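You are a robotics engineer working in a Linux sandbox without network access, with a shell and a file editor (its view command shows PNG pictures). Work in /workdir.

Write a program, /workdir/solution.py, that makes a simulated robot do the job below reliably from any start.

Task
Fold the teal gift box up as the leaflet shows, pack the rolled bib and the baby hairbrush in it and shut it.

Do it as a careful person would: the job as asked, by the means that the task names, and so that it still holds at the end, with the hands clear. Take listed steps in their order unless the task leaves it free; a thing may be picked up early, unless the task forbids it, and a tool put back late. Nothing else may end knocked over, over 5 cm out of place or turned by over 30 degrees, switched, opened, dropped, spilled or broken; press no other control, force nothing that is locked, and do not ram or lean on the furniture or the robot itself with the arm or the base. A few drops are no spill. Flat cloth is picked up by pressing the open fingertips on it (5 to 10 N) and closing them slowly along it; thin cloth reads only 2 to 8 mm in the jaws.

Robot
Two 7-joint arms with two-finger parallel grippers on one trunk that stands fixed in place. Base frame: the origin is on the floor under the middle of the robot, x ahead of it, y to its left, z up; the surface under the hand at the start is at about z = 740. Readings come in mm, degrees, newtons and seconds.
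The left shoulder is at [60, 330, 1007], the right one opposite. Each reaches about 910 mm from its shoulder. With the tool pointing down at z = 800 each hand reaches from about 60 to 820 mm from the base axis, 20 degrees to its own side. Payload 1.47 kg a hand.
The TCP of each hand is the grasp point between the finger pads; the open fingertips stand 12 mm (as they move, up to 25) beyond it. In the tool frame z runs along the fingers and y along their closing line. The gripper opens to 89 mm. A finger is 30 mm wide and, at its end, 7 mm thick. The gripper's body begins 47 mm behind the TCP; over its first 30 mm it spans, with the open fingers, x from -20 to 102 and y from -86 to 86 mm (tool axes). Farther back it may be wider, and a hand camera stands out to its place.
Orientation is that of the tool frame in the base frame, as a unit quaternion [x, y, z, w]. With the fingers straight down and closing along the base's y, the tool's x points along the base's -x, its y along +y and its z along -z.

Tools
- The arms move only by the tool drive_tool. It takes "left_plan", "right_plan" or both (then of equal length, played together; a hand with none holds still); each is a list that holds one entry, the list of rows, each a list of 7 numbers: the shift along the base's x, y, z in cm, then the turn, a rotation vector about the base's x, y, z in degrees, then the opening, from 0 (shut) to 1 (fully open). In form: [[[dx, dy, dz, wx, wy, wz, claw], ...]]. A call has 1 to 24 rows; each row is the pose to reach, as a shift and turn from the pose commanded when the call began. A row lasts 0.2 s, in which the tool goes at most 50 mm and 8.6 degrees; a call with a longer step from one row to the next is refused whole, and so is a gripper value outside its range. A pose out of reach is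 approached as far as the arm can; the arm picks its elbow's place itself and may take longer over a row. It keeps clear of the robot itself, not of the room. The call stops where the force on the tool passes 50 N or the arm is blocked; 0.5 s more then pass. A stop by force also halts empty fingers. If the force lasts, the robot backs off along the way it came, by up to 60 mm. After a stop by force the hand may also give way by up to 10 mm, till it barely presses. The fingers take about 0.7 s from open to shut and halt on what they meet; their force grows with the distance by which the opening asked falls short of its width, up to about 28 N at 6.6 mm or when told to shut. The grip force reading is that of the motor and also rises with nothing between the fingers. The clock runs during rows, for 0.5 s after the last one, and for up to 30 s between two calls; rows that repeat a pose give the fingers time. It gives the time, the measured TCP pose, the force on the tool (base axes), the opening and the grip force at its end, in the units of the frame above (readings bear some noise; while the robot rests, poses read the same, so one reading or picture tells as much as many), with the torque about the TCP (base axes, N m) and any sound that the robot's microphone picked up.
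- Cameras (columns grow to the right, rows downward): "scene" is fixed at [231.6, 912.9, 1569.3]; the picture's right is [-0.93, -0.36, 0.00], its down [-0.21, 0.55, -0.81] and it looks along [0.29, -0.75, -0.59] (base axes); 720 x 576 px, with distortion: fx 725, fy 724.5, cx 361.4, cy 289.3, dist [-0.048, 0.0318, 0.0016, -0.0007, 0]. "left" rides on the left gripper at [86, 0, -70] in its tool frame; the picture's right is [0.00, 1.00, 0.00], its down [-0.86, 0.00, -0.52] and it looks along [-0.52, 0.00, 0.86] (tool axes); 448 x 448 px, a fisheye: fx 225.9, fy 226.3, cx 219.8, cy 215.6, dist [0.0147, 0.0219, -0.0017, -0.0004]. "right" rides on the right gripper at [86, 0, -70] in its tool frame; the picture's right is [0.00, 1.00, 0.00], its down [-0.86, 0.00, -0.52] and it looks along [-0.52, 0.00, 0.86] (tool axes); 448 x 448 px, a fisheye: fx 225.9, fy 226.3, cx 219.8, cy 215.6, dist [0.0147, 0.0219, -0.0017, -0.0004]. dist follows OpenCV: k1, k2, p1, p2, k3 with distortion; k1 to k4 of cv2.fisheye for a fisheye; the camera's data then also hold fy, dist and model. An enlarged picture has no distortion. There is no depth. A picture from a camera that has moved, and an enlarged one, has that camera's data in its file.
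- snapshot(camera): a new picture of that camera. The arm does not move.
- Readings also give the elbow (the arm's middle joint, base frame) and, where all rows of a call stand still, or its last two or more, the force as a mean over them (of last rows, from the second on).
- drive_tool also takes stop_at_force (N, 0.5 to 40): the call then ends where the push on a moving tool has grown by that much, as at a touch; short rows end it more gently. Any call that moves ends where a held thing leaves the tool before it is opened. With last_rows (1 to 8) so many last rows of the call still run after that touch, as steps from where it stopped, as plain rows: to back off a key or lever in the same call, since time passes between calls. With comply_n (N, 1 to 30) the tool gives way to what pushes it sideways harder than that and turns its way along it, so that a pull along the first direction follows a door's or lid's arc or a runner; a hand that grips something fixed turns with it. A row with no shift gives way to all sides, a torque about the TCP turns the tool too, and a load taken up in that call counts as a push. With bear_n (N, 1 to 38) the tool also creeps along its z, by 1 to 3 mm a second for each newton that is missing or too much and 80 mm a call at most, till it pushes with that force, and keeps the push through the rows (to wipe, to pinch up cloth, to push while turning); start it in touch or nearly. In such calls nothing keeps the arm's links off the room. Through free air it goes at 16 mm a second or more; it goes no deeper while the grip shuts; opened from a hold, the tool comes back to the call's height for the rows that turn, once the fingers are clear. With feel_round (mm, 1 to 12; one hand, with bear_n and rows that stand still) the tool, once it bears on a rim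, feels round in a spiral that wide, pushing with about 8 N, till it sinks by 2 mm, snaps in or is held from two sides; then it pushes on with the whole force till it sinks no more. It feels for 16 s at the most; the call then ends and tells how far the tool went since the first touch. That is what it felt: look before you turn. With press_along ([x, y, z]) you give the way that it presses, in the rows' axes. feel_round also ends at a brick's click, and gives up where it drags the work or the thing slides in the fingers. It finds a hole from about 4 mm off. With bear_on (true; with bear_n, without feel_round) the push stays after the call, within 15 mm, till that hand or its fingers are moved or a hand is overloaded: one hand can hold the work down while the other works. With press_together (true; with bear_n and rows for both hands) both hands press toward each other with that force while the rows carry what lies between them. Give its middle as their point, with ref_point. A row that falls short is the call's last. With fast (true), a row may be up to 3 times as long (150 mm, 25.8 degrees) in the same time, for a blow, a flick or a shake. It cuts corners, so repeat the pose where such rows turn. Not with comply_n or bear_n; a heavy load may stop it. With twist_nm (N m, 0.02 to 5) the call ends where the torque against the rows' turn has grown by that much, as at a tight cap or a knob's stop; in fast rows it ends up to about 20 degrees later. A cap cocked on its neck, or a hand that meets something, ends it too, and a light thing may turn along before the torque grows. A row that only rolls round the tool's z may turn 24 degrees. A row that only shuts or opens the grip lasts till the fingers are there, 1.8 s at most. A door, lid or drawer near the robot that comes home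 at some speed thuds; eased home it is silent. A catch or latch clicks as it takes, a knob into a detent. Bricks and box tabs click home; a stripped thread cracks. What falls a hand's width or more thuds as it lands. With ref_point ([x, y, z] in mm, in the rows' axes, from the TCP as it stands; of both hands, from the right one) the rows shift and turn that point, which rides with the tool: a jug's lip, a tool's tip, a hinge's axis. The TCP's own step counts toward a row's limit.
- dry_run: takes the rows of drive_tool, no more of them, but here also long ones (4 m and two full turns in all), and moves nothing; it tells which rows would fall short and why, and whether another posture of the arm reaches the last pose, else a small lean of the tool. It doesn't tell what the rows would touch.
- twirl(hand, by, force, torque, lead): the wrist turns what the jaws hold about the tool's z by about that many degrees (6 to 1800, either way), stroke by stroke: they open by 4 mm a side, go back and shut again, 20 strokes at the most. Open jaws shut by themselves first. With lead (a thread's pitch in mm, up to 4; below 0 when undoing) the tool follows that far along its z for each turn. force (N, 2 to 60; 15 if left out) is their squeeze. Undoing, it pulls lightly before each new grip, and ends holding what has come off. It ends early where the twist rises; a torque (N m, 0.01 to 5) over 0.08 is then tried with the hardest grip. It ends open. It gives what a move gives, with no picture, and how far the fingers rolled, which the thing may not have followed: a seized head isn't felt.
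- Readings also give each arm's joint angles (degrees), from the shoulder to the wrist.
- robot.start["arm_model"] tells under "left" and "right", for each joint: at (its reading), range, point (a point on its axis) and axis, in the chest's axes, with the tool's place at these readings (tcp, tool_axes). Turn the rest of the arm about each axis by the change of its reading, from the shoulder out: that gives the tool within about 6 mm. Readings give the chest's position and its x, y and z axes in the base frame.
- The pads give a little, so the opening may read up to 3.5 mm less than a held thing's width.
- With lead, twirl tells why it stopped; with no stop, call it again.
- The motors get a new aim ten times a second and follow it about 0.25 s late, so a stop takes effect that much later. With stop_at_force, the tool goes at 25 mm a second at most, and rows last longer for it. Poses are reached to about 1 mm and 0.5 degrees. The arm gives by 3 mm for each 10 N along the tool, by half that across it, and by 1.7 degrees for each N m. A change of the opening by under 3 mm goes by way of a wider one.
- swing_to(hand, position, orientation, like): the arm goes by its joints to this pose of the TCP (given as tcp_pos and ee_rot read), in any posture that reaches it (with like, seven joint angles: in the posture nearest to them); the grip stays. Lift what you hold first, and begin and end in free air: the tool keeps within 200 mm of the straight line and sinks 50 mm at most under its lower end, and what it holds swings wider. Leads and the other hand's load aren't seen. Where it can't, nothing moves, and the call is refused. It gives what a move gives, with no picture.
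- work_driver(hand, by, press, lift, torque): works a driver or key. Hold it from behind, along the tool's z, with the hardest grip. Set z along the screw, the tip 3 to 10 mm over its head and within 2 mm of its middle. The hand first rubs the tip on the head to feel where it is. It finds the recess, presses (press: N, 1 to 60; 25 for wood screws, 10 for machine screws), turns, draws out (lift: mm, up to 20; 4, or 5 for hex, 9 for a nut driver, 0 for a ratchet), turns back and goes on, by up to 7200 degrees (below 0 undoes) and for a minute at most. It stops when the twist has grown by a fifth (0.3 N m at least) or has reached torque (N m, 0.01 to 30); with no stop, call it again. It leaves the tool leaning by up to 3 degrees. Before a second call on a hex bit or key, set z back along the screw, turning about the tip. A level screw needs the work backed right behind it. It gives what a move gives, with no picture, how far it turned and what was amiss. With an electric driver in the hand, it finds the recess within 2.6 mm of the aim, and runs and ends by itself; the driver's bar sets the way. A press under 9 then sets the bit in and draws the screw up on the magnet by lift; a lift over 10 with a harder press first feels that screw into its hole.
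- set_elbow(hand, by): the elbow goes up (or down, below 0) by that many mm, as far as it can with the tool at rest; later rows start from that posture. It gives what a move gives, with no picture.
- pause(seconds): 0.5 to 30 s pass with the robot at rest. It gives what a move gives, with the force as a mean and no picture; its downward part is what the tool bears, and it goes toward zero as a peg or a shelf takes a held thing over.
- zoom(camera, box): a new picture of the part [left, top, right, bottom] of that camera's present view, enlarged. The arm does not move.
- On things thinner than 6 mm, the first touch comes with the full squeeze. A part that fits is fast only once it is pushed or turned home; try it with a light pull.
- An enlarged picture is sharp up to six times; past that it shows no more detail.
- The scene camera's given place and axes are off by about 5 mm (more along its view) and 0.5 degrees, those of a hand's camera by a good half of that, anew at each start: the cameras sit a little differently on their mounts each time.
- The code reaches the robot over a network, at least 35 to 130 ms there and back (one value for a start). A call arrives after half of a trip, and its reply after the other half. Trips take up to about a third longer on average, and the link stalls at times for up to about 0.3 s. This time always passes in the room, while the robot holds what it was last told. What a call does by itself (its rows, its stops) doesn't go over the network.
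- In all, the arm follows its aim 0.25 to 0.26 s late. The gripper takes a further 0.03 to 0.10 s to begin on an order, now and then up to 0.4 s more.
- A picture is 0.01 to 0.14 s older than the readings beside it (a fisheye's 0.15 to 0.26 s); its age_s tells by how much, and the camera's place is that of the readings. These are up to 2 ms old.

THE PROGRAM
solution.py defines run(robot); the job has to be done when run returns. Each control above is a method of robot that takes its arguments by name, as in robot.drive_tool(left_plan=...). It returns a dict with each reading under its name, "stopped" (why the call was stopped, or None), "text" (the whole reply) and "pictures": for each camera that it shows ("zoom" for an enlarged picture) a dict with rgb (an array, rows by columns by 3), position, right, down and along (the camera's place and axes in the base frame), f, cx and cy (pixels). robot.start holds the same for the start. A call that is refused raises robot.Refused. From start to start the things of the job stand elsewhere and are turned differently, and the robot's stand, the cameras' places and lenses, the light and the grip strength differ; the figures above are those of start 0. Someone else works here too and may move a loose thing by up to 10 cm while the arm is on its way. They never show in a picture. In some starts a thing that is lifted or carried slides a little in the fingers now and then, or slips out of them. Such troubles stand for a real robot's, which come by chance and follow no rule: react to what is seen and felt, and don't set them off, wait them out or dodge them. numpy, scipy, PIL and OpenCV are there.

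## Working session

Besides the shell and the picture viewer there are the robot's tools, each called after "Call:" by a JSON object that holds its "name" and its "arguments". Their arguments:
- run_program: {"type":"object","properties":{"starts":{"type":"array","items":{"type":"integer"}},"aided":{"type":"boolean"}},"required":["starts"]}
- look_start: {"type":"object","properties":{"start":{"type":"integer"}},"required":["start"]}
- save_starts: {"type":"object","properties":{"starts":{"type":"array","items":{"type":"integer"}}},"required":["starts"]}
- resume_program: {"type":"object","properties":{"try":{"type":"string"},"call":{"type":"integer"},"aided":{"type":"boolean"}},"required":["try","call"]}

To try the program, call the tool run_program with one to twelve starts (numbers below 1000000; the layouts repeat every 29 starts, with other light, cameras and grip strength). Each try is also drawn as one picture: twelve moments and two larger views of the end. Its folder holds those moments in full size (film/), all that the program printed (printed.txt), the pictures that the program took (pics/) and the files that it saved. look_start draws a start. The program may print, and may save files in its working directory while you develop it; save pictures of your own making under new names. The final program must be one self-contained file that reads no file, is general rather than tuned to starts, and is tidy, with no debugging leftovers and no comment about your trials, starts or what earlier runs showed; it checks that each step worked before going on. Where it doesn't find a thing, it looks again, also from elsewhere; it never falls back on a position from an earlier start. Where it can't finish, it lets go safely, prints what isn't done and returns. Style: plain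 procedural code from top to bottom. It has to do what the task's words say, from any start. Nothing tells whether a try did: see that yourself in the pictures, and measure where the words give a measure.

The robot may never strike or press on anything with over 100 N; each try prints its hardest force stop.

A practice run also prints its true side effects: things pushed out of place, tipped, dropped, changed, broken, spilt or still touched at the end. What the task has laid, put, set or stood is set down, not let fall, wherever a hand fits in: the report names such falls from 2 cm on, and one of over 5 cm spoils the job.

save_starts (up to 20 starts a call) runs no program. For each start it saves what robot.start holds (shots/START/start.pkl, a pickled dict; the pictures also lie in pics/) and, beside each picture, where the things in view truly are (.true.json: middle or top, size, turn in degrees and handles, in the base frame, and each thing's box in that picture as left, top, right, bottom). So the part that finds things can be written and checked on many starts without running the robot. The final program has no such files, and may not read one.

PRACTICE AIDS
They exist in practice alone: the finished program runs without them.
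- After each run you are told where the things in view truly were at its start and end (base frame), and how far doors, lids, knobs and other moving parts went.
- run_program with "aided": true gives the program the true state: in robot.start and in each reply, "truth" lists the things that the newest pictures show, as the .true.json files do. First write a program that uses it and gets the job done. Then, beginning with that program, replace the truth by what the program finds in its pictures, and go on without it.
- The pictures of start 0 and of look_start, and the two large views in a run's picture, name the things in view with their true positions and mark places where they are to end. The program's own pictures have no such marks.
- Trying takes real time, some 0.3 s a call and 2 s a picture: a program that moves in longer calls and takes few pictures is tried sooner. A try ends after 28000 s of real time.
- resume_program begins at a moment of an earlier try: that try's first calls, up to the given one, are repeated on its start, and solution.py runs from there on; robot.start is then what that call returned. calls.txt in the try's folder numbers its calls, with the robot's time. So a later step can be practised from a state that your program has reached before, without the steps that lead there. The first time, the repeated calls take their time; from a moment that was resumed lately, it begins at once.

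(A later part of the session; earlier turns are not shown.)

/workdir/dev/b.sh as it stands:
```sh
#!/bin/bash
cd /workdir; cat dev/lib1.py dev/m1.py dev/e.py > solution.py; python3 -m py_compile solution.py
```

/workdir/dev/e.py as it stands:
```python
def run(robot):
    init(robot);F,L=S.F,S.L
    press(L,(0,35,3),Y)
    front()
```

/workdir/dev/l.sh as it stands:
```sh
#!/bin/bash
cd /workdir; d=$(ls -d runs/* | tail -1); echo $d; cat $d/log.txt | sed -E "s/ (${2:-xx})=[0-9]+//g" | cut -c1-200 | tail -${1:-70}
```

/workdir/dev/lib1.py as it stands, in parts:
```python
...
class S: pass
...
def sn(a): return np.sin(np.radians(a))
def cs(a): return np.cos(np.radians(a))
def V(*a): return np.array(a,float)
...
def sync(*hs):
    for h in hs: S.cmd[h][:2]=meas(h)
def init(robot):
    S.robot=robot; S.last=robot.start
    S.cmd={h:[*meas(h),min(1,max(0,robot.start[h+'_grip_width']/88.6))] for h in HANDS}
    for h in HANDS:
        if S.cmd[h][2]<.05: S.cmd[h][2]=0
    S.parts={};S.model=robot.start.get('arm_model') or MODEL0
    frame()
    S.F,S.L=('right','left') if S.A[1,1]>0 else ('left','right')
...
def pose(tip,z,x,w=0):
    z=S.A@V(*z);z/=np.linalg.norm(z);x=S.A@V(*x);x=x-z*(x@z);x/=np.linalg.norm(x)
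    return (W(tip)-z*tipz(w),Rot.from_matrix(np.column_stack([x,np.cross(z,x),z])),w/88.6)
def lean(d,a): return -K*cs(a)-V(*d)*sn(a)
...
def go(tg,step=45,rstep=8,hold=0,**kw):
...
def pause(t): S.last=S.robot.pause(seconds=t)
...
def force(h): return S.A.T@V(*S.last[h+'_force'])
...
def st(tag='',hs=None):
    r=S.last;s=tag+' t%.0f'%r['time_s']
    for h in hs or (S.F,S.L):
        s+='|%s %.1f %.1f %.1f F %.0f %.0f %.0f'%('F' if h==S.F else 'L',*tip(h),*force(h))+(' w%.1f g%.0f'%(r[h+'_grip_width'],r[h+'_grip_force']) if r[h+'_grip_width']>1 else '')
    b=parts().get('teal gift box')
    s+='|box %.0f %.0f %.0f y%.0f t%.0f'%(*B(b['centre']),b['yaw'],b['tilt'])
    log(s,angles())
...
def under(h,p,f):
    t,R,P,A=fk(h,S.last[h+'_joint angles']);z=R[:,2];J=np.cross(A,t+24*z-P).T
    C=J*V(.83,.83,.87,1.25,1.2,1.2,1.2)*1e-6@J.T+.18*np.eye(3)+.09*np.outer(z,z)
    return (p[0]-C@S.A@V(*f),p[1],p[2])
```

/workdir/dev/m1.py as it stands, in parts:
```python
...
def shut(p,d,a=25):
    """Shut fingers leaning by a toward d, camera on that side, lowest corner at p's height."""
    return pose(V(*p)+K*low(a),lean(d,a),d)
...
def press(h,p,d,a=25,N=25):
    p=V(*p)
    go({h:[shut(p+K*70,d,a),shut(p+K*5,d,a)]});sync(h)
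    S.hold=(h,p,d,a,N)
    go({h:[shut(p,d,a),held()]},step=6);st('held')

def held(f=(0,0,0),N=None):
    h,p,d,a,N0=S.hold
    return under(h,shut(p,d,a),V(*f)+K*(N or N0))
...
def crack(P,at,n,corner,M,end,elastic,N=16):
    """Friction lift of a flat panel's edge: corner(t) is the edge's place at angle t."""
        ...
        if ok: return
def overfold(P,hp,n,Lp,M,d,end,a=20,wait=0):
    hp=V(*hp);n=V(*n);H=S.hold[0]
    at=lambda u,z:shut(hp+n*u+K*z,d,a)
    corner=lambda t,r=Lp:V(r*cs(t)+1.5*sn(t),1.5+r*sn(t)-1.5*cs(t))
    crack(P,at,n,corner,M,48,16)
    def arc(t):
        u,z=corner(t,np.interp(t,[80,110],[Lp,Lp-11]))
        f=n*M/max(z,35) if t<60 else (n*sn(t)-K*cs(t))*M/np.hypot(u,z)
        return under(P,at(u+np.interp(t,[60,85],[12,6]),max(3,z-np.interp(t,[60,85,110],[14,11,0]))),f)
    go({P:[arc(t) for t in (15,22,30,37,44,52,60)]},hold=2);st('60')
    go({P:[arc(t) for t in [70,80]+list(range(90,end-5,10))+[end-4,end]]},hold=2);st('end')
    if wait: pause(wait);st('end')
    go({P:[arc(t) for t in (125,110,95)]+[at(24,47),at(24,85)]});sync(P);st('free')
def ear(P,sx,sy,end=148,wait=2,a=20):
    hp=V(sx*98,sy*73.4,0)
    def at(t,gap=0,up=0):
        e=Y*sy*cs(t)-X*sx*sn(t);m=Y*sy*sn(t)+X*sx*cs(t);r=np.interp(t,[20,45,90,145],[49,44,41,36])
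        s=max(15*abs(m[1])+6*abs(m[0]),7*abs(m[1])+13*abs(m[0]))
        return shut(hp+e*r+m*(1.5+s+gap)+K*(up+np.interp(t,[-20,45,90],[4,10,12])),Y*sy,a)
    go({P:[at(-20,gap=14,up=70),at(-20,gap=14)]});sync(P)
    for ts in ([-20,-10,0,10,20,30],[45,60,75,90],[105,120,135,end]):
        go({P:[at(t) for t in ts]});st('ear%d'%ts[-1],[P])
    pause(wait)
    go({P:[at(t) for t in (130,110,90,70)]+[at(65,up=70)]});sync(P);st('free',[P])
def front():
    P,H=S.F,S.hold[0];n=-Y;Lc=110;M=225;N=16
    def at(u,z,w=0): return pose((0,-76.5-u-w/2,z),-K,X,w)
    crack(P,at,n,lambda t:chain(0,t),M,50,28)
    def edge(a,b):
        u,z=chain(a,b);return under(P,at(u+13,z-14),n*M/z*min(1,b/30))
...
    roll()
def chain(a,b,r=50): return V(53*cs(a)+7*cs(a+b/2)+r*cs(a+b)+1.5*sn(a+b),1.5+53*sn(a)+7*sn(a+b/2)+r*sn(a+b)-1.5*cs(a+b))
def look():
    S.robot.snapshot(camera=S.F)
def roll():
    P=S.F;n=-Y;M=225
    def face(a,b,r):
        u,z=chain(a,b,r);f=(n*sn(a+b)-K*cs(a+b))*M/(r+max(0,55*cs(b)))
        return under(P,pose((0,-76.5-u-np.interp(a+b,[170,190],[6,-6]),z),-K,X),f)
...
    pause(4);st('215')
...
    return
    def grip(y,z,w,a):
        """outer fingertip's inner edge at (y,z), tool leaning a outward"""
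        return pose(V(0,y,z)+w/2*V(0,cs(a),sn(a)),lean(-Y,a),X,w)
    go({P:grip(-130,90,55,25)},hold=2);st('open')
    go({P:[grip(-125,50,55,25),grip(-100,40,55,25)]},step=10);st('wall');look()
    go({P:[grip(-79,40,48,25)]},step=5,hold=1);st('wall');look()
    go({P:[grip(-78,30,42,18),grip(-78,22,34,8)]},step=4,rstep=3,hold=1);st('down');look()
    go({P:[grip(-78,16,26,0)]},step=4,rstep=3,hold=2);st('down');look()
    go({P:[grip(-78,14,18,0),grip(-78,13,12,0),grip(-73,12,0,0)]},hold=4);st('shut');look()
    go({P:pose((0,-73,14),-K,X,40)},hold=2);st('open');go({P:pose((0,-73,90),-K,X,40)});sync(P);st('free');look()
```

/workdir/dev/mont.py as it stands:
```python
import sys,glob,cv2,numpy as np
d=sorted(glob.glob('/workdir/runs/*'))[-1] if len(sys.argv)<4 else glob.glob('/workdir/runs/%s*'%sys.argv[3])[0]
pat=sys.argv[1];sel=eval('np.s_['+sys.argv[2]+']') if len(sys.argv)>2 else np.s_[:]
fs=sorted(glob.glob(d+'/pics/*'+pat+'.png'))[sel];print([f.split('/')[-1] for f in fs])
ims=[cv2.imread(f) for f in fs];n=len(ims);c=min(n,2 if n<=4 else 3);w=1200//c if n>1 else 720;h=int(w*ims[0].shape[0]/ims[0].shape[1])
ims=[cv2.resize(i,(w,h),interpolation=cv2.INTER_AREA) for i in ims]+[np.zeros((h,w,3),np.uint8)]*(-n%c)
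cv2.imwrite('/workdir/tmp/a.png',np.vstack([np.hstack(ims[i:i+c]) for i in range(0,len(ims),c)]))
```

```bash
cd /workdir; dev/l.sh 18 'lbe|rbe' | sed -E 's/\|box[^t]*t0//';  python3 dev/mont.py '_right' -9:
```

```text
runs/034_start0
first t160|F 0.1 -173.6 40.6 F 0 -11 7|L 0.2 35.3 8.5 F 2 7 22 iw=32 lfe=78 ls=81 rfe=81 rs=79 wt=17
rest t162|F 0.5 -208.7 3.3 F 1 -1 1|L 0.1 35.3 8.8 F 2 -2 22 iw=12 lfe=78 ls=81 rfe=81 rs=79 wt=3
10 t165|F -0.1 -181.9 37.9 F -2 -6 2|L 0.0 35.5 8.7 F 3 2 20 fw=7 iw=28 lfe=78 ls=81 rfe=81 rs=79 wt=15
50 t168|F 0.8 -126.9 85.6 F 1 -3 1|L 0.1 35.5 8.8 F -0 0 22 fw=47 iw=30 lfe=78 ls=81 rfe=81 rs=79 wt=17
150 t169|F -1.1 -56.7 76.8 F -2 -3 3|L 0.1 35.7 8.7 F 1 0 23 fw=94 iw=29 lfe=106 ls=78 rfe=106 rs=78 wt=18
185 t172|F -0.3 -47.1 63.7 F -9 -13 22|L 0.5 36.0 8.9 F 2 -0 21 fw=94 iw=39 lfe=109 ls=78 rfe=110 rs=78 wt=38
   ! stopped in row 7 (right hand): the force on the tool passed its limit at 52 N (the readings are from after the stop); the commanded pose is now the measured one
215 t173|F 1.5 -44.8 63.7 F -3 -2 6|L 1.8 37.2 9.4 F -1 0 3 fw=93 iw=43 lfe=106 ls=79 rfe=106 rs=79 wt=37
215 t178|F 1.6 -44.6 63.3 F -1 0 5|L 1.9 37.3 9.3 F -1 1 3 fw=93 iw=43 lfe=106 ls=80 rfe=106 rs=80 wt=38
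free t179|F -0.3 -63.2 116.5 F 0 0 -0|L 2.3 37.5 9.2 F -0 1 2 fw=52 iw=22 lfe=80 ls=80 rfe=81 rs=80 wt=19
open t181|F 0.8 -105.3 101.7 F 0 0 0 w55.2 g0|L 2.3 37.5 9.2 F -0 1 3 fw=52 iw=22 lfe=80 ls=80 rfe=81 rs=80 wt=19
wall t183|F 0.8 -75.7 51.8 F 0 -1 0 w55.2 g1|L 2.4 37.5 9.2 F -0 1 3 fw=57 iw=22 lfe=81 ls=79 rfe=81 rs=80 wt=19
wall t185|F 0.8 -58.6 51.4 F 1 -1 1 w48.8 g1|L 2.3 37.7 9.2 F -1 2 3 fw=81 iw=22 lfe=87 ls=78 rfe=87 rs=78 wt=18
down t187|F 1.5 -61.6 30.4 F -3 -3 9 w35.5 g3|L 2.6 37.9 9.3 F -0 2 3 fw=75 iw=28 lfe=86 ls=78 rfe=86 rs=78 wt=20
down t189|F 3.0 -67.3 28.9 F -8 -8 24 w31.6 g17|L 2.6 37.9 9.4 F 0 1 4 fw=74 iw=36 lfe=85 ls=78 rfe=85 rs=78 wt=17
shut t191|F 4.6 -78.3 23.3 F -3 -11 19 w30.7 g22|L 2.6 38.4 9.4 F 2 2 4 fw=59 iw=38 lfe=81 ls=78 rfe=81 rs=78 wt=30
open t192|F 2.2 -72.5 18.2 F 2 -1 5 w40.9 g1|L 2.0 37.6 9.2 F 0 1 4 fw=56 iw=46 lfe=80 ls=78 rfe=81 rs=78 wt=35
free t193|F -0.8 -73.5 90.8 F -0 -1 -0 w40.2 g0|L 1.7 37.1 9.2 F -0 0 3 fw=54 iw=22 lfe=79 ls=77 rfe=81 rs=78 wt=18
['108_right.png', '110_right.png', '114_right.png', '117_right.png', '119_right.png', '121_right.png', '124_right.png', '126_right.png', '129_right.png']
```

View /workdir/tmp/a.png

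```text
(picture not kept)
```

```bash
cd /workdir && python3 - <<'E'
s=open('dev/m1.py').read()
a=s.index("    go({P:[edge(0,20),edge(3,30)");b=s.index("    roll()\n")
s=s[:a]+'''    go({P:[edge(0,20),edge(0,35),edge(1,50),edge(2,65),edge(4,78)],H:held(-n*3)},step=6,hold=1);st('78')
'''+s[b:]
a=s.index("    go({P:[face(60,45,34)");b=s.index("    def grip(")
s=s[:a]+'''    go({P:[face(6,100,36)],S.L:held()},step=6,hold=1);st('6')
    go({P:[face(a,100,36) for a in (15,25,35,45,55)]},step=8,hold=1);st('55');look()
    for a,b in ((62,100),(68,105),(72,112),(75,120),(76,130),(76,140)):
        go({P:[face(a,b,36)]},step=4,hold=1);st('%d %d'%(a,b));look()
        if np.linalg.norm(force(P))>20: break
    pause(4);st('215')
    go({P:[face(75,b,36) for b in (110,90,70)]+[pose((0,-62,120),-K,X)]});sync(P);st('free');look()
    return
'''+s[b:]
open('dev/m1.py','w').write(s)
E
dev/b.sh
```

```text
(no output)
```

Call:
{"name": "resume_program", "arguments": {"try": "032_start0", "call": 68, "aided": true}}

```text
start 0: the program ran to its end; ended at 184 s after 28 calls; force stops 0; side effects: gift box is still touched; picture: runs/035_start0/film.png
truly, at the start (base frame, mm): teal gift box middle [609.0, -131.0, 741.0], turned -7.0 degrees; rolled bib middle [717.0, 280.0, 753.0], turned 29.0 degrees; teal gift box inside top [609.0, -130.0, 743.0], turned -7.0 degrees; baby hairbrush middle [629.0, -412.0, 752.0], turned 24.0 degrees; teal gift box left front ear middle [475.0, -218.0, 741.0], turned to -0.0 degrees (shut 90.0, open 0.0); teal gift box inner wall middle [590.0, -293.0, 741.0], turned to -0.0 degrees (shut 90.0, open 0.0); teal gift box wall top middle [593.0, -264.0, 741.0], turned to -0.0 degrees (shut 90.0, open 0.0); teal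 gift box front wall middle [597.0, -234.0, 741.0], turned to -0.0 degrees (shut 90.0, open 0.0); teal gift box left lid wing middle [522.0, 85.0, 741.0], turned to 0.0 degrees (shut 90.0, open 0.0); teal gift box left back ear middle [499.0, -15.0, 741.0], turned to 0.0 degrees (shut 90.0, open 0.0); teal gift box left side middle [487.0, -117.0, 741.0], turned to 0.0 degrees (shut 90.0, open 0.0); teal gift box lid middle [633.0, 68.0, 741.0], turned to 0.0 degrees (shut 90.0, open 0.0); thumb nut middle [525.0, -560.0, 748.0], turned 90.0 degrees; teal gift box back wall middle [622.0, -29.0, 741.0], turned to -0.0 degrees (shut 90.0, open 0.0); teal gift box right front ear middle [719.0, -248.0, 741.0], turned to -0.0 degrees (shut 90.0, open 0.0); teal gift box lid flap middle [644.0, 161.0, 741.0], turned to 0.0 degrees (shut 90.0, open 0.0)
truly, at the end (base frame, mm): teal gift box middle [554.0, -128.0, 741.0], turned -3.0 degrees; rolled bib middle [717.0, 280.0, 753.0], turned 29.0 degrees; teal gift box inside top [554.0, -127.0, 743.0], turned -3.0 degrees; baby hairbrush middle [629.0, -412.0, 752.0], turned 24.0 degrees; teal gift box back wall middle [559.0, -25.0, 741.0], turned to 0.1 degrees (shut 90.0, open 0.0); teal gift box left back ear middle [486.0, -47.0, 772.0], turned to 79.7 degrees (shut 90.0, open 0.0); teal gift box right back ear middle [631.0, -53.0, 773.0], turned to 79.7 degrees (shut 90.0, open 0.0); teal gift box left side middle [454.0, -124.0, 768.0], turned to 81.4 degrees (shut 90.0, open 0.0); teal gift box right side middle [655.0, -133.0, 768.0], turned to 79.4 degrees (shut 90.0, open 0.0); teal gift box left front ear middle [478.0, -204.0, 772.0], turned to 77.5 degrees (shut 90.0, open 0.0); teal gift box right front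 ear middle [623.0, -209.0, 773.0], turned to 81.2 degrees (shut 90.0, open 0.0); teal gift box front wall middle [549.0, -232.0, 742.0], turned to -0.0 degrees (shut 90.0, open 0.0); teal gift box inner wall middle [547.0, -281.0, 762.0], turned to 46.7 degrees (shut 90.0, open 0.0); teal gift box lid middle [564.0, 73.0, 742.0], turned to -0.1 degrees (shut 90.0, open 0.0); teal gift box wall top middle [548.0, -261.0, 742.0], turned to 3.3 degrees (shut 90.0, open 0.0); teal gift box left lid wing middle [452.0, 81.0, 742.0], turned to 0.0 degrees (shut 90.0, open 0.0)
truly, parts that move: teal gift box left front ear turns from 90 (shut) to 0 (open) degrees: -0 at the start, -0 to 77.6 on the way, 77.5 at the end; teal gift box inner wall turns from 90 (shut) to 0 (open) degrees: -0 at the start, -0 to 91 on the way, 46.7 at the end; teal gift box wall top turns from 90 (shut) to 0 (open) degrees: -0 at the start, -0 to 16.4 on the way, 3.3 at the end; teal gift box front wall turns from 90 (shut) to 0 (open) degrees: -0 at the start, -0.1 to 8.1 on the way, -0 at the end; teal gift box left lid wing turns from 90 (shut) to 0 (open) degrees: 0 at the start, 0 to 0 on the way, 0 at the end; teal gift box left back ear turns from 90 (shut) to 0 (open) degrees: 0 at the start, 0 to 79.8 on the way, 79.7 at the end; teal gift box left side turns from 90 (shut) to 0 (open) degrees: 0 at the start, 0 to 81.4 on the way, 81.4 at the end; teal gift box lid turns from 90 (shut) to 0 (open) degrees: 0 at the start, -0.1 to 0 on the way, -0.1 at the end
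```

```bash
cd /workdir; dev/l.sh 12 'lbe|rbe' | sed -E 's/\|box[^t]*t0//'
```

```text
runs/035_start0
rest t162|F 0.7 -208.0 3.3 F -0 -0 0|L 0.1 35.3 8.8 F 3 -2 21 iw=12 lfe=78 ls=81 rfe=81 rs=79 wt=2
78 t166|F 0.4 -155.1 46.7 F -1 -4 2|L 0.2 35.6 8.6 F -0 1 23 fw=4 iw=64 lfe=78 ls=81 rfe=81 rs=79 wt=16
6 t167|F 0.3 -128.3 47.6 F 1 -2 1|L 0.2 35.7 8.7 F 0 1 22 fw=8 iw=91 lfe=78 ls=81 rfe=81 rs=79 wt=16
55 t170|F -2.6 -77.6 64.6 F -1 -0 -1|L 0.1 35.6 8.8 F 1 1 22 iw=47 lfe=78 ls=81 rfe=81 rs=79 wt=3
62 100 t171|F -2.1 -70.9 63.8 F -0 -1 0|L 0.1 35.6 8.8 F 1 0 23 iw=47 lfe=78 ls=81 rfe=81 rs=79 wt=3
68 105 t173|F -2.1 -61.8 58.9 F -0 1 1|L 0.1 35.6 8.8 F 1 1 22 iw=47 lfe=78 ls=81 rfe=81 rs=79 wt=3
72 112 t174|F -1.5 -50.9 52.3 F 0 0 0|L 0.1 35.6 8.8 F 1 1 22 iw=47 lfe=78 ls=81 rfe=81 rs=79 wt=3
75 120 t176|F -1.4 -46.1 45.9 F 1 -0 0|L 0.1 35.6 8.8 F 0 0 23 iw=47 lfe=78 ls=81 rfe=81 rs=79 wt=3
76 130 t177|F -1.8 -47.3 39.4 F -0 0 0|L 0.1 35.6 8.8 F 0 0 22 iw=47 lfe=78 ls=81 rfe=81 rs=79 wt=3
76 140 t178|F -0.9 -51.4 33.0 F 0 -0 0|L 0.1 35.6 8.8 F 0 0 23 iw=47 lfe=78 ls=81 rfe=81 rs=79 wt=3
215 t183|F -1.2 -51.3 33.3 F -1 0 -0|L 0.1 35.6 8.8 F 1 0 22 iw=47 lfe=78 ls=81 rfe=81 rs=79 wt=3
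free t184|F -0.5 -62.0 119.7 F 0 -1 0|L 0.1 35.5 8.8 F 1 1 21 iw=47 lfe=78 ls=81 rfe=81 rs=79 wt=3
```

```bash
cd /workdir && python3 - <<'E'
s=open('dev/m1.py').read()
a=s.index("def overfold(");b=s.index("def ear(")
s=s[:a]+'''def overfold(P,hp,n,Lp,M,d,end,a=20,wait=0,x=None,first=48,elastic=16):
    hp=V(*hp);n=V(*n);H=S.hold[0]
    at=lambda u,z:shut(hp+n*u+K*z,d,a)
    corner=lambda t,r=Lp:V(r*cs(t)+1.5*sn(t),1.5+r*sn(t)-1.5*cs(t))
    crack(P,at,n,corner,M,first,elastic)
    def arc(t):
        u,z=corner(t,np.interp(t,[80,110],[Lp,Lp-11]))
        f=n*M/max(z,35) if t<60 else (n*sn(t)-K*cs(t))*M/np.hypot(u,z)
        return under(P,at(u+np.interp(t,[60,85],[12,6]),max(3,z-np.interp(t,[60,85,110],[14,11,0]))),f)
    go({P:[arc(t) for t in (15,22,30,37,44,52,60)]},hold=2);st('60')
    go({P:[arc(t) for t in list(range(70,end-5,10))+[end-4,end]]},hold=2);st('end')
    if wait: pause(wait);st('end')
    go({P:[arc(t) for t in range(end-20,90,-15)]+[at(max(24,corner(end*.45)[0]+14),47),at(max(24,corner(end*.45)[0]+14),100)]});sync(P);st('free')
'''+s[b:]
a=s.index("def front(")
s=s[:a]+'''def look():
    S.robot.snapshot(camera=S.F)
def front():
    P=S.F
    overfold(P,(0,-134,0),-Y,52.5,225,X,165,a=0,wait=6,first=50,elastic=28)
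    overfold(P,(0,-76.5,0),-Y,61,225,X,84,a=0,wait=2);look()
def pinch():
    P=S.F
    def grip(y,z,w,a):
        """outer fingertip's inner edge at (y,z), tool leaning a outward"""
        return pose(V(0,y,z)+w/2*V(0,cs(a),sn(a)),lean(-Y,a),X,w)
    go({P:grip(-135,80,45,30)},hold=2);st('open')
    go({P:[grip(-132,42,45,30),grip(-118,38,45,30)]},step=10);st('wall');look()
    go({P:[grip(-95,44,45,30),grip(-79,45,45,30)]},step=5,hold=1);st('wall');look()
    for g in ((-78,36,44,24),(-78,29,40,16),(-78,22,35,8),(-78,17,28,0),(-78,14,18,0)):
        go({P:grip(*g)},step=4,rstep=3,hold=1);st('down');look()
        if np.linalg.norm(force(P))>22: break
    else:
        go({P:[grip(-78,13,12,0),grip(-73,12,0,0)]},hold=4);st('shut');look()
        go({P:grip(-73,7,0,0)},step=2,hold=2);st('shut');look()
    go({P:pose((0,-73,14),-K,X,40)},hold=2);st('open');go({P:pose((0,-73,90),-K,X,40)});sync(P);st('free');look()
'''
open('dev/m1.py','w').write(s)
E
cat > dev/e.py <<'E'
def run(robot):
    init(robot);F,L=S.F,S.L
    press(L,(0,35,3),Y)
    front();pinch()
E
dev/b.sh
```

```text
(no output)
```

Call:
{"name": "resume_program", "arguments": {"try": "032_start0", "call": 68, "aided": true}}

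```text
start 0: the program ran to its end; ended at 240 s after 61 calls; force stops 0; side effects: gift box is still touched; picture: runs/036_start0/film.png
truly, at the start (base frame, mm): teal gift box middle [609.0, -131.0, 741.0], turned -7.0 degrees; rolled bib middle [717.0, 280.0, 753.0], turned 29.0 degrees; teal gift box inside top [609.0, -130.0, 743.0], turned -7.0 degrees; baby hairbrush middle [629.0, -412.0, 752.0], turned 24.0 degrees; teal gift box left front ear middle [475.0, -218.0, 741.0], turned to -0.0 degrees (shut 90.0, open 0.0); teal gift box inner wall middle [590.0, -293.0, 741.0], turned to -0.0 degrees (shut 90.0, open 0.0); teal gift box wall top middle [593.0, -264.0, 741.0], turned to -0.0 degrees (shut 90.0, open 0.0); teal gift box front wall middle [597.0, -234.0, 741.0], turned to -0.0 degrees (shut 90.0, open 0.0); teal gift box left lid wing middle [522.0, 85.0, 741.0], turned to 0.0 degrees (shut 90.0, open 0.0); teal gift box left back ear middle [499.0, -15.0, 741.0], turned to 0.0 degrees (shut 90.0, open 0.0); teal gift box left side middle [487.0, -117.0, 741.0], turned to 0.0 degrees (shut 90.0, open 0.0); teal gift box lid middle [633.0, 68.0, 741.0], turned to 0.0 degrees (shut 90.0, open 0.0); thumb nut middle [525.0, -560.0, 748.0], turned 90.0 degrees; teal gift box back wall middle [622.0, -29.0, 741.0], turned to -0.0 degrees (shut 90.0, open 0.0); teal gift box right front ear middle [719.0, -248.0, 741.0], turned to -0.0 degrees (shut 90.0, open 0.0); teal gift box lid flap middle [644.0, 161.0, 741.0], turned to 0.0 degrees (shut 90.0, open 0.0)
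truly, at the end (base frame, mm): teal gift box middle [554.0, -129.0, 741.0], turned -3.0 degrees; rolled bib middle [717.0, 280.0, 753.0], turned 29.0 degrees; teal gift box inside top [554.0, -127.0, 743.0], turned -3.0 degrees; baby hairbrush middle [629.0, -412.0, 752.0], turned 24.0 degrees; teal gift box back wall middle [559.0, -25.0, 741.0], turned to 0.2 degrees (shut 90.0, open 0.0); teal gift box left back ear middle [486.0, -47.0, 772.0], turned to 79.7 degrees (shut 90.0, open 0.0); teal gift box right back ear middle [630.0, -54.0, 773.0], turned to 79.7 degrees (shut 90.0, open 0.0); teal gift box inner wall middle [548.0, -262.0, 769.0], turned to 91.4 degrees (shut 90.0, open 0.0); teal gift box right front ear middle [623.0, -210.0, 773.0], turned to 81.2 degrees (shut 90.0, open 0.0); teal gift box left front ear middle [478.0, -205.0, 772.0], turned to 77.5 degrees (shut 90.0, open 0.0); teal gift box left side middle [453.0, -124.0, 768.0], turned to 81.3 degrees (shut 90.0, open 0.0); teal gift box right side middle [655.0, -133.0, 768.0], turned to 79.3 degrees (shut 90.0, open 0.0); teal gift box front wall middle [549.0, -232.0, 742.0], turned to 0.5 degrees (shut 90.0, open 0.0); teal gift box wall top middle [548.0, -262.0, 742.0], turned to 4.2 degrees (shut 90.0, open 0.0); teal gift box lid middle [563.0, 72.0, 742.0], turned to -0.1 degrees (shut 90.0, open 0.0); teal gift box left lid wing middle [451.0, 81.0, 742.0], turned to 0.0 degrees (shut 90.0, open 0.0)
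truly, parts that move: teal gift box left front ear turns from 90 (shut) to 0 (open) degrees: -0 at the start, -0 to 81.7 on the way, 77.5 at the end; teal gift box inner wall turns from 90 (shut) to 0 (open) degrees: -0 at the start, -0 to 154.6 on the way, 91.4 at the end; teal gift box wall top turns from 90 (shut) to 0 (open) degrees: -0 at the start, -0 to 16.1 on the way, 4.2 at the end; teal gift box front wall turns from 90 (shut) to 0 (open) degrees: -0 at the start, -0.1 to 2.5 on the way, 0.5 at the end; teal gift box left lid wing turns from 90 (shut) to 0 (open) degrees: 0 at the start, 0 to 0 on the way, 0 at the end; teal gift box left back ear turns from 90 (shut) to 0 (open) degrees: 0 at the start, 0 to 79.8 on the way, 79.7 at the end; teal gift box left side turns from 90 (shut) to 0 (open) degrees: 0 at the start, 0 to 81.4 on the way, 81.3 at the end; teal gift box lid turns from 90 (shut) to 0 (open) degrees: 0 at the start, -0.1 to 0 on the way, -0.1 at the end
```

```bash
cd /workdir; dev/l.sh 36 'lbe|rbe' | sed -E 's/\|L[^|]*\|box[^t]*t0//'
```

```text
runs/036_start0
60 t164|F 0.7 -174.2 35.1 F -2 -6 3 iw=45 lfe=78 ls=81 rfe=81 rs=79 wt=16
end t167|F -0.8 -99.8 12.2 F -0 -3 3 iw=155 lfe=82 ls=81 rfe=81 rs=79 wt=14
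end t174|F -0.8 -99.8 12.2 F -1 -3 2 iw=155 lfe=82 ls=81 rfe=81 rs=79 wt=14
free t177|F 0.3 -164.1 99.0 F 1 -1 0 iw=91 lfe=78 ls=81 rfe=81 rs=79 wt=3
touch t181|F 0.1 -145.3 -0.0 F -0 -11 5 iw=120 lfe=78 ls=81 rfe=81 rs=79 wt=7
edge -1.0 t182|F -0.0 -141.1 0.4 F -0 -9 4 iw=140 lfe=78 ls=81 rfe=81 rs=79 wt=7
first t185|F -2.1 -126.1 28.1 F 1 -1 1 fw=2 iw=119 lfe=78 ls=81 rfe=81 rs=79 wt=6
rest t187|F -0.7 -160.3 3.1 F -0 -1 1 iw=91 lfe=78 ls=81 rfe=81 rs=79 wt=4
touch t190|F 0.4 -146.3 0.2 F -0 -10 3 iw=119 lfe=78 ls=81 rfe=81 rs=79 wt=6
edge -1.5 t191|F 0.3 -141.7 0.6 F -1 -10 3 iw=140 lfe=78 ls=81 rfe=81 rs=79 wt=7
first t194|F -1.3 -126.9 29.3 F 0 -1 0 fw=2 iw=118 lfe=78 ls=81 rfe=81 rs=79 wt=6
rest t196|F 0.7 -160.5 4.3 F -0 -1 -0 iw=91 lfe=78 ls=81 rfe=81 rs=79 wt=4
touch t199|F -0.6 -146.6 0.2 F -1 -9 4 iw=118 lfe=78 ls=81 rfe=81 rs=79 wt=6
edge -1.4 t200|F -0.4 -142.1 0.3 F -1 -10 5 iw=140 lfe=78 ls=81 rfe=81 rs=79 wt=7
first t204|F -1.8 -127.0 29.1 F -0 -1 -0 fw=2 iw=118 lfe=78 ls=81 rfe=81 rs=79 wt=6
rest t205|F 0.0 -161.3 3.1 F -1 1 -0 iw=91 lfe=78 ls=81 rfe=81 rs=79 wt=4
touch t208|F -0.5 -145.6 -0.0 F -1 -9 4 iw=127 lfe=78 ls=81 rfe=81 rs=79 wt=6
edge -1.2 t210|F -0.4 -142.1 1.1 F 1 -11 3 iw=137 lfe=78 ls=81 rfe=81 rs=79 wt=7
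first t213|F -1.6 -126.4 29.8 F 0 -2 1 fw=2 iw=118 lfe=78 ls=81 rfe=81 rs=79 wt=6
rest t214|F -0.7 -160.5 4.9 F 0 0 -0 iw=91 lfe=78 ls=81 rfe=81 rs=79 wt=4
60 t216|F 0.2 -117.9 41.3 F -1 -1 0 fw=2 iw=116 lfe=78 ls=81 rfe=81 rs=79 wt=6
end t218|F 0.4 -88.1 49.7 F -1 -0 1 iw=91 lfe=78 ls=81 rfe=81 rs=79 wt=4
end t221|F 0.2 -88.1 49.9 F 0 0 1 iw=91 lfe=78 ls=81 rfe=81 rs=79 wt=4
free t222|F -0.2 -139.3 99.9 F 1 0 -0 iw=78 lfe=78 ls=81 rfe=81 rs=79 wt=2
open t224|F 0.6 -115.2 91.2 F 0 1 -0 w45.4 g0 iw=78 lfe=78 ls=81 rfe=81 rs=79 wt=2
wall t226|F 1.5 -98.8 50.6 F 1 0 3 w45.7 g0 iw=104 lfe=78 ls=81 rfe=81 rs=79 wt=3
wall t228|F 0.2 -59.7 56.0 F -0 0 -0 w45.3 g0 iw=91 lfe=78 ls=81 rfe=81 rs=79 wt=4
down t230|F 0.6 -58.3 44.7 F -0 1 -1 w43.7 g0 iw=91 lfe=78 ls=81 rfe=81 rs=79 wt=4
down t231|F 0.8 -59.2 34.2 F -0 -1 -1 w39.5 g0 iw=91 lfe=78 ls=81 rfe=81 rs=79 wt=4
down t232|F 1.1 -61.0 24.6 F -1 1 1 w34.7 g0 iw=91 lfe=78 ls=81 rfe=81 rs=79 wt=4
down t234|F 0.7 -64.6 17.1 F -1 0 -1 w27.9 g0 iw=91 lfe=78 ls=81 rfe=81 rs=79 wt=4
down t235|F -0.5 -68.9 13.8 F 1 -0 -0 w17.5 g0 iw=91 lfe=78 ls=81 rfe=81 rs=79 wt=4
shut t237|F 0.1 -72.4 12.0 F -0 0 1 iw=91 lfe=78 ls=81 rfe=81 rs=79 wt=4
shut t238|F 0.1 -73.4 6.9 F 1 0 -0 iw=91 lfe=78 ls=81 rfe=81 rs=79 wt=4
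open t239|F 0.2 -73.2 14.1 F -1 0 1 w40.1 g0 iw=91 lfe=78 ls=81 rfe=81 rs=79 wt=4
free t240|F -0.3 -73.7 89.5 F -0 -1 -0 w40.1 g0 iw=91 lfe=78 ls=81 rfe=81 rs=79 wt=4
```

```bash
cd /workdir && grep -E " 17[0-9]\.[0-9] s" runs/036_start0/calls.txt | tr '\n' ';'; python3 - <<'E'
s=open('dev/m1.py').read()
a=s.index("def pinch(")
s=s[:a]+'''def haul(end=84):
    P=S.F
    def at(t,w,up=0):
        a=np.interp(t,[0,40],[0,15]);z=lean(Y,a)
        return pose(V(0,-76.5-60*cs(t),1.5+60*sn(t))-z*(27+up),z,X,w)
    go({P:[at(0,50,50),at(0,50)]});go({P:at(0,0)},hold=4);st('grip')
    go({P:[at(t,0) for t in np.arange(4,45,8)]},hold=1);st('44')
    go({P:[at(t,0) for t in np.linspace(52,end,5)]},hold=10);st('end')
    go({P:[at(t,0) for t in np.linspace(end,end*.55,4)]},hold=1);st('back')
    go({P:at(end*.55,70)},hold=4);go({P:at(end*.55,70,50)});sync(P);st('free');look()
'''+s[a:]
open('dev/m1.py','w').write(s)
E
cat > dev/e.py <<'E'
def run(robot):
    init(robot);F,L=S.F,S.L
    haul();pinch()
E
dev/b.sh
```

```text
80 173.8 s pause;81 176.6 s drive_tool;82 177.7 s drive_tool;83 179.2 s drive_tool;
```

Call:
{"name": "resume_program", "arguments": {"try": "036_start0", "call": 81, "aided": true}}

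```text
start 0: the program ran to its end; ended at 210 s after 30 calls; force stops 0; side effects: gift box is still touched; picture: runs/037_start0/film.png
truly, at the start (base frame, mm): teal gift box middle [609.0, -131.0, 741.0], turned -7.0 degrees; rolled bib middle [717.0, 280.0, 753.0], turned 29.0 degrees; teal gift box inside top [609.0, -130.0, 743.0], turned -7.0 degrees; baby hairbrush middle [629.0, -412.0, 752.0], turned 24.0 degrees; teal gift box left front ear middle [475.0, -218.0, 741.0], turned to -0.0 degrees (shut 90.0, open 0.0); teal gift box inner wall middle [590.0, -293.0, 741.0], turned to -0.0 degrees (shut 90.0, open 0.0); teal gift box wall top middle [593.0, -264.0, 741.0], turned to -0.0 degrees (shut 90.0, open 0.0); teal gift box front wall middle [597.0, -234.0, 741.0], turned to -0.0 degrees (shut 90.0, open 0.0); teal gift box left lid wing middle [522.0, 85.0, 741.0], turned to 0.0 degrees (shut 90.0, open 0.0); teal gift box left back ear middle [499.0, -15.0, 741.0], turned to 0.0 degrees (shut 90.0, open 0.0); teal gift box left side middle [487.0, -117.0, 741.0], turned to 0.0 degrees (shut 90.0, open 0.0); teal gift box lid middle [633.0, 68.0, 741.0], turned to 0.0 degrees (shut 90.0, open 0.0); thumb nut middle [525.0, -560.0, 748.0], turned 90.0 degrees; teal gift box back wall middle [622.0, -29.0, 741.0], turned to -0.0 degrees (shut 90.0, open 0.0); teal gift box right front ear middle [719.0, -248.0, 741.0], turned to -0.0 degrees (shut 90.0, open 0.0); teal gift box lid flap middle [644.0, 161.0, 741.0], turned to 0.0 degrees (shut 90.0, open 0.0)
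truly, at the end (base frame, mm): teal gift box middle [556.0, -92.0, 741.0], turned -3.0 degrees; rolled bib middle [717.0, 280.0, 753.0], turned 29.0 degrees; teal gift box inside top [556.0, -91.0, 743.0], turned -3.0 degrees; baby hairbrush middle [629.0, -412.0, 752.0], turned 24.0 degrees; teal gift box inner wall middle [550.0, -206.0, 805.0], turned to 65.8 degrees (shut 90.0, open 0.0); teal gift box wall top middle [550.0, -212.0, 778.0], turned to 1.4 degrees (shut 90.0, open 0.0); teal gift box front wall middle [551.0, -189.0, 759.0], turned to 40.4 degrees (shut 90.0, open 0.0); teal gift box back wall middle [561.0, 11.0, 741.0], turned to 0.0 degrees (shut 90.0, open 0.0); teal gift box left back ear middle [486.0, -10.0, 774.0], turned to 79.2 degrees (shut 90.0, open 0.0); teal gift box right back ear middle [634.0, -17.0, 774.0], turned to 79.2 degrees (shut 90.0, open 0.0); teal gift box left side middle [454.0, -87.0, 767.0], turned to 76.9 degrees (shut 90.0, open 0.0); teal gift box right side middle [658.0, -97.0, 768.0], turned to 77.5 degrees (shut 90.0, open 0.0); teal gift box left front ear middle [478.0, -168.0, 774.0], turned to 77.5 degrees (shut 90.0, open 0.0); teal gift box right front ear middle [626.0, -174.0, 774.0], turned to 81.1 degrees (shut 90.0, open 0.0); teal gift box lid middle [566.0, 109.0, 741.0], turned to -0.0 degrees (shut 90.0, open 0.0); teal gift box left lid wing middle [454.0, 118.0, 742.0], turned to 0.0 degrees (shut 90.0, open 0.0)
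truly, parts that move: teal gift box left front ear turns from 90 (shut) to 0 (open) degrees: -0 at the start, -0 to 88.9 on the way, 77.5 at the end; teal gift box inner wall turns from 90 (shut) to 0 (open) degrees: -0 at the start, -0 to 154.6 on the way, 65.8 at the end; teal gift box wall top turns from 90 (shut) to 0 (open) degrees: -0 at the start, -3.2 to 16.1 on the way, 1.4 at the end; teal gift box front wall turns from 90 (shut) to 0 (open) degrees: -0 at the start, -0.1 to 87.6 on the way, 40.4 at the end; teal gift box left lid wing turns from 90 (shut) to 0 (open) degrees: 0 at the start, 0 to 0 on the way, 0 at the end; teal gift box left back ear turns from 90 (shut) to 0 (open) degrees: 0 at the start, 0 to 79.8 on the way, 79.2 at the end; teal gift box left side turns from 90 (shut) to 0 (open) degrees: 0 at the start, 0 to 81.4 on the way, 76.9 at the end; teal gift box lid turns from 90 (shut) to 0 (open) degrees: 0 at the start, -0.1 to 0 on the way, -0 at the end
```

```bash
cd /workdir; dev/l.sh 36 'lbe|rbe' | sed -E 's/\|box[^t]*t0//'
```

```text
runs/037_start0
grip t179|F -0.1 -136.4 28.8 F -1 -2 1 w3.1 g25|L 0.3 34.5 8.9 F 0 0 23 iw=88 lfe=78 ls=81 rfe=81 rs=79 wt=3
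44 t181|F -0.2 -113.4 67.9 F -1 -3 -2 w2.6 g25|L 0.3 34.5 8.9 F 1 1 22 fw=42 iw=60 lfe=78 ls=81 rfe=81 rs=79 wt=3
end t185|F -0.7 -76.3 86.6 F -0 -2 0 w2.6 g25|L 0.3 34.6 8.9 F 1 1 22 fw=83 iw=21 lfe=88 ls=78 rfe=88 rs=78
back t186|F -0.5 -109.2 72.0 F -2 -1 2 w2.6 g25|L 0.4 34.8 8.8 F 1 0 22 fw=48 iw=55 lfe=78 ls=78 rfe=81 rs=78 wt=2
free t189|F 0.5 -97.6 120.0 F -0 -0 -0 w70.7 g0|L 0.3 34.6 8.9 F 0 0 23 fw=43 iw=55 lfe=78 ls=78 rfe=81 rs=78 wt=2
open t191|F -0.7 -114.9 91.5 F 1 -0 0 w44.9 g0|L 0.3 34.6 8.9 F 1 1 23 fw=43 iw=55 lfe=78 ls=78 rfe=81 rs=78 wt=2
wall t193|F -0.1 -98.3 48.6 F -1 -1 -0 w44.9 g1|L 0.3 34.6 8.9 F 0 0 21 fw=44 iw=55 lfe=78 ls=78 rfe=81 rs=78 wt=2
wall t196|F 0.6 -59.8 58.1 F -0 -4 2 w46.8 g3|L 0.4 34.7 8.9 F 0 1 24 fw=88 iw=27 lfe=89 ls=77 rfe=89 rs=78 wt=-2
   ! stopped in row 4 (right hand): the held thing left the tool; the commanded pose is now the measured one
down t198|F 0.5 -58.6 50.6 F 0 -1 -1 w44.1 g1|L 0.4 35.6 9.8 F -1 2 3|box 0 11 2 y-3 t1 fw=72 iw=47 lfe=84 ls=77 rfe=85 rs=78
down t200|F 0.1 -59.1 35.4 F -0 -1 -1 w40.1 g0|L 0.0 34.9 9.3 F -0 1 2 fw=65 iw=51 lfe=82 ls=77 rfe=83 rs=78
down t201|F 0.7 -62.6 27.3 F -2 -3 4 w35.8 g2|L 0.3 35.2 9.1 F 1 1 2 fw=64 iw=58 lfe=82 ls=77 rfe=82 rs=78
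down t203|F 1.5 -65.4 19.8 F 0 -3 4 w28.9 g3|L 0.1 35.2 9.2 F -0 1 2 fw=52 iw=73 lfe=78 ls=77 rfe=81 rs=78
down t204|F 1.5 -67.2 20.7 F -1 0 8 w23.5 g16|L 0.1 35.1 9.1 F -0 -0 2 fw=50 iw=68 lfe=78 ls=77 rfe=81 rs=78 wt=2
shut t206|F 1.9 -68.6 20.9 F -3 1 11 w22.9 g25|L -0.1 34.7 9.2 F -0 -0 1 fw=49 iw=64 lfe=78 ls=77 rfe=81 rs=78 wt=4
shut t208|F 3.0 -69.6 20.7 F -7 -2 22 w22.9 g24|L -0.2 35.2 9.2 F 1 0 1 fw=49 iw=62 lfe=78 ls=77 rfe=81 rs=78 wt=6
open t209|F 0.2 -73.3 15.0 F 1 -0 -0 w40.6 g0|L 0.1 34.7 9.2 F 1 -0 1 fw=40 iw=78 lfe=78 ls=77 rfe=81 rs=78 wt=2
free t210|F 0.3 -73.4 89.8 F -1 1 -1 w40.6 g0|L 0.0 34.9 9.1 F -0 -1 1 fw=40 iw=66 lfe=78 ls=77 rfe=81 rs=78
```

```bash
cd /workdir && python3 - <<'E'
s=open('dev/m1.py').read()
a=s.index("def haul(")
s=s[:a]+'''def pinch():
    P=S.F
    def at(t,w,up=0):
        z=lean(Y,t*.5)
        return pose(V(0,-76.5-60*cs(t),1.5+60*sn(t))-z*(27+up),z,X,w)
    def grip(y,z,w,a):
        """outer fingertip's inner edge at (y,z), tool leaning a outward"""
        return pose(V(0,y,z)+w/2*V(0,cs(a),sn(a)),lean(-Y,a),X,w)
    go({P:[at(0,50,50),at(0,50)]});go({P:at(0,0)},hold=4);st('grip')
    go({P:[at(t,0) for t in (4,10,18,26,34,40)]},hold=3);st('40')
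    go({P:[at(t,0) for t in (30,20)]})
    go({P:grip(-160,40,88,5)},step=8);go({P:grip(-145,5,88,15)},step=10);st('behind')
    def push(t,w=88):
        a=np.interp(t,[20,60],[15,30]);r=np.interp(t,[15,60],[60,46]);drop=np.interp(t,[15,60],[11,0])
        return under(P,grip(-76.5-r*cs(t)-1.5*sn(t)+drop*np.tan(np.radians(a))*.5,1.5+r*sn(t)-drop,w,a),(-Y*sn(t)-K*cs(t))*4)
    go({P:[push(t) for t in (15,22,30,38,46,54,62)]},step=8,hold=1);st('62');look()
    go({P:[push(t) for t in (70,78,84)]},step=8,hold=1);st('84');look()
    go({P:[push(84,w) for w in (75,60,45)]},step=8,hold=2);st('over');look()
    for g in ((-80,38,43,25),(-79,30,40,17),(-78,23,35,9),(-78,17,28,0),(-78,14,18,0)):
        go({P:under(P,grip(*g),K*4)},step=4,rstep=3,hold=1);st('down');look()
        if np.linalg.norm(force(P))>22: break
    else:
        go({P:[grip(-78,13,12,0),grip(-73,12,0,0)]},hold=4);st('shut');look()
        go({P:grip(-73,7,0,0)},step=2,hold=2);st('shut');look()
    go({P:pose((0,-73,14),-K,X,40)},hold=2);st('open');go({P:pose((0,-73,90),-K,X,40)});sync(P);st('free');look()
'''
open('dev/m1.py','w').write(s)
E
cat > dev/e.py <<'E'
def run(robot):
    init(robot);F,L=S.F,S.L
    pinch()
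E
dev/b.sh
```

```text
(no output)
```

Call:
{"name": "resume_program", "arguments": {"try": "036_start0", "call": 81, "aided": true}}

```text
start 0: the program ran to its end; ended at 199 s after 19 calls; force stops 0; side effects: gift box is still touched; gift box inner is still touched; picture: runs/038_start0/film.png
truly, at the start (base frame, mm): teal gift box middle [609.0, -131.0, 741.0], turned -7.0 degrees; rolled bib middle [717.0, 280.0, 753.0], turned 29.0 degrees; teal gift box inside top [609.0, -130.0, 743.0], turned -7.0 degrees; baby hairbrush middle [629.0, -412.0, 752.0], turned 24.0 degrees; teal gift box left front ear middle [475.0, -218.0, 741.0], turned to -0.0 degrees (shut 90.0, open 0.0); teal gift box inner wall middle [590.0, -293.0, 741.0], turned to -0.0 degrees (shut 90.0, open 0.0); teal gift box wall top middle [593.0, -264.0, 741.0], turned to -0.0 degrees (shut 90.0, open 0.0); teal gift box front wall middle [597.0, -234.0, 741.0], turned to -0.0 degrees (shut 90.0, open 0.0); teal gift box left lid wing middle [522.0, 85.0, 741.0], turned to 0.0 degrees (shut 90.0, open 0.0); teal gift box left back ear middle [499.0, -15.0, 741.0], turned to 0.0 degrees (shut 90.0, open 0.0); teal gift box left side middle [487.0, -117.0, 741.0], turned to 0.0 degrees (shut 90.0, open 0.0); teal gift box lid middle [633.0, 68.0, 741.0], turned to 0.0 degrees (shut 90.0, open 0.0); thumb nut middle [525.0, -560.0, 748.0], turned 90.0 degrees; teal gift box back wall middle [622.0, -29.0, 741.0], turned to -0.0 degrees (shut 90.0, open 0.0); teal gift box right front ear middle [719.0, -248.0, 741.0], turned to -0.0 degrees (shut 90.0, open 0.0); teal gift box lid flap middle [644.0, 161.0, 741.0], turned to 0.0 degrees (shut 90.0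, open 0.0)
truly, at the end (base frame, mm): teal gift box middle [552.0, -113.0, 742.0], turned -3.0 degrees; rolled bib middle [717.0, 280.0, 753.0], turned 29.0 degrees; teal gift box inside top [552.0, -111.0, 743.0], turned -3.0 degrees; baby hairbrush middle [629.0, -412.0, 752.0], turned 24.0 degrees; teal gift box inner wall middle [546.0, -212.0, 790.0], turned to 107.8 degrees (shut 90.0, open 0.0); teal gift box wall top middle [545.0, -233.0, 777.0], turned to 9.5 degrees (shut 90.0, open 0.0); teal gift box front wall middle [546.0, -210.0, 758.0], turned to 38.5 degrees (shut 90.0, open 0.0); teal gift box back wall middle [558.0, -10.0, 742.0], turned to -0.0 degrees (shut 90.0, open 0.0); teal gift box right front ear middle [618.0, -196.0, 771.0], turned to 79.2 degrees (shut 90.0, open 0.0); teal gift box right back ear middle [627.0, -39.0, 771.0], turned to 79.5 degrees (shut 90.0, open 0.0); teal gift box left front ear middle [477.0, -187.0, 771.0], turned to 79.5 degrees (shut 90.0, open 0.0); teal gift box left back ear middle [486.0, -30.0, 771.0], turned to 79.5 degrees (shut 90.0, open 0.0); teal gift box right side middle [651.0, -119.0, 768.0], turned to 84.3 degrees (shut 90.0, open 0.0); teal gift box left side middle [453.0, -107.0, 768.0], turned to 84.6 degrees (shut 90.0, open 0.0); teal gift box lid middle [564.0, 88.0, 742.0], turned to -0.0 degrees (shut 90.0, open 0.0); teal gift box right lid wing middle [676.0, 84.0, 742.0], turned to 0.1 degrees (shut 90.0, open 0.0)
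truly, parts that move: teal gift box left front ear turns from 90 (shut) to 0 (open) degrees: -0 at the start, -0 to 94 on the way, 79.5 at the end; teal gift box inner wall turns from 90 (shut) to 0 (open) degrees: -0 at the start, -0 to 112.3 on the way, 107.8 at the end; teal gift box wall top turns from 90 (shut) to 0 (open) degrees: -0 at the start, -0 to 20.8 on the way, 9.5 at the end; teal gift box front wall turns from 90 (shut) to 0 (open) degrees: -0 at the start, -0 to 91 on the way, 38.5 at the end; teal gift box left lid wing turns from 90 (shut) to 0 (open) degrees: 0 at the start, 0 to 0 on the way, 0 at the end; teal gift box left back ear turns from 90 (shut) to 0 (open) degrees: 0 at the start, 0 to 79.7 on the way, 79.5 at the end; teal gift box left side turns from 90 (shut) to 0 (open) degrees: 0 at the start, 0 to 84.6 on the way, 84.6 at the end; teal gift box lid turns from 90 (shut) to 0 (open) degrees: 0 at the start, -0.2 to 0 on the way, -0 at the end
```

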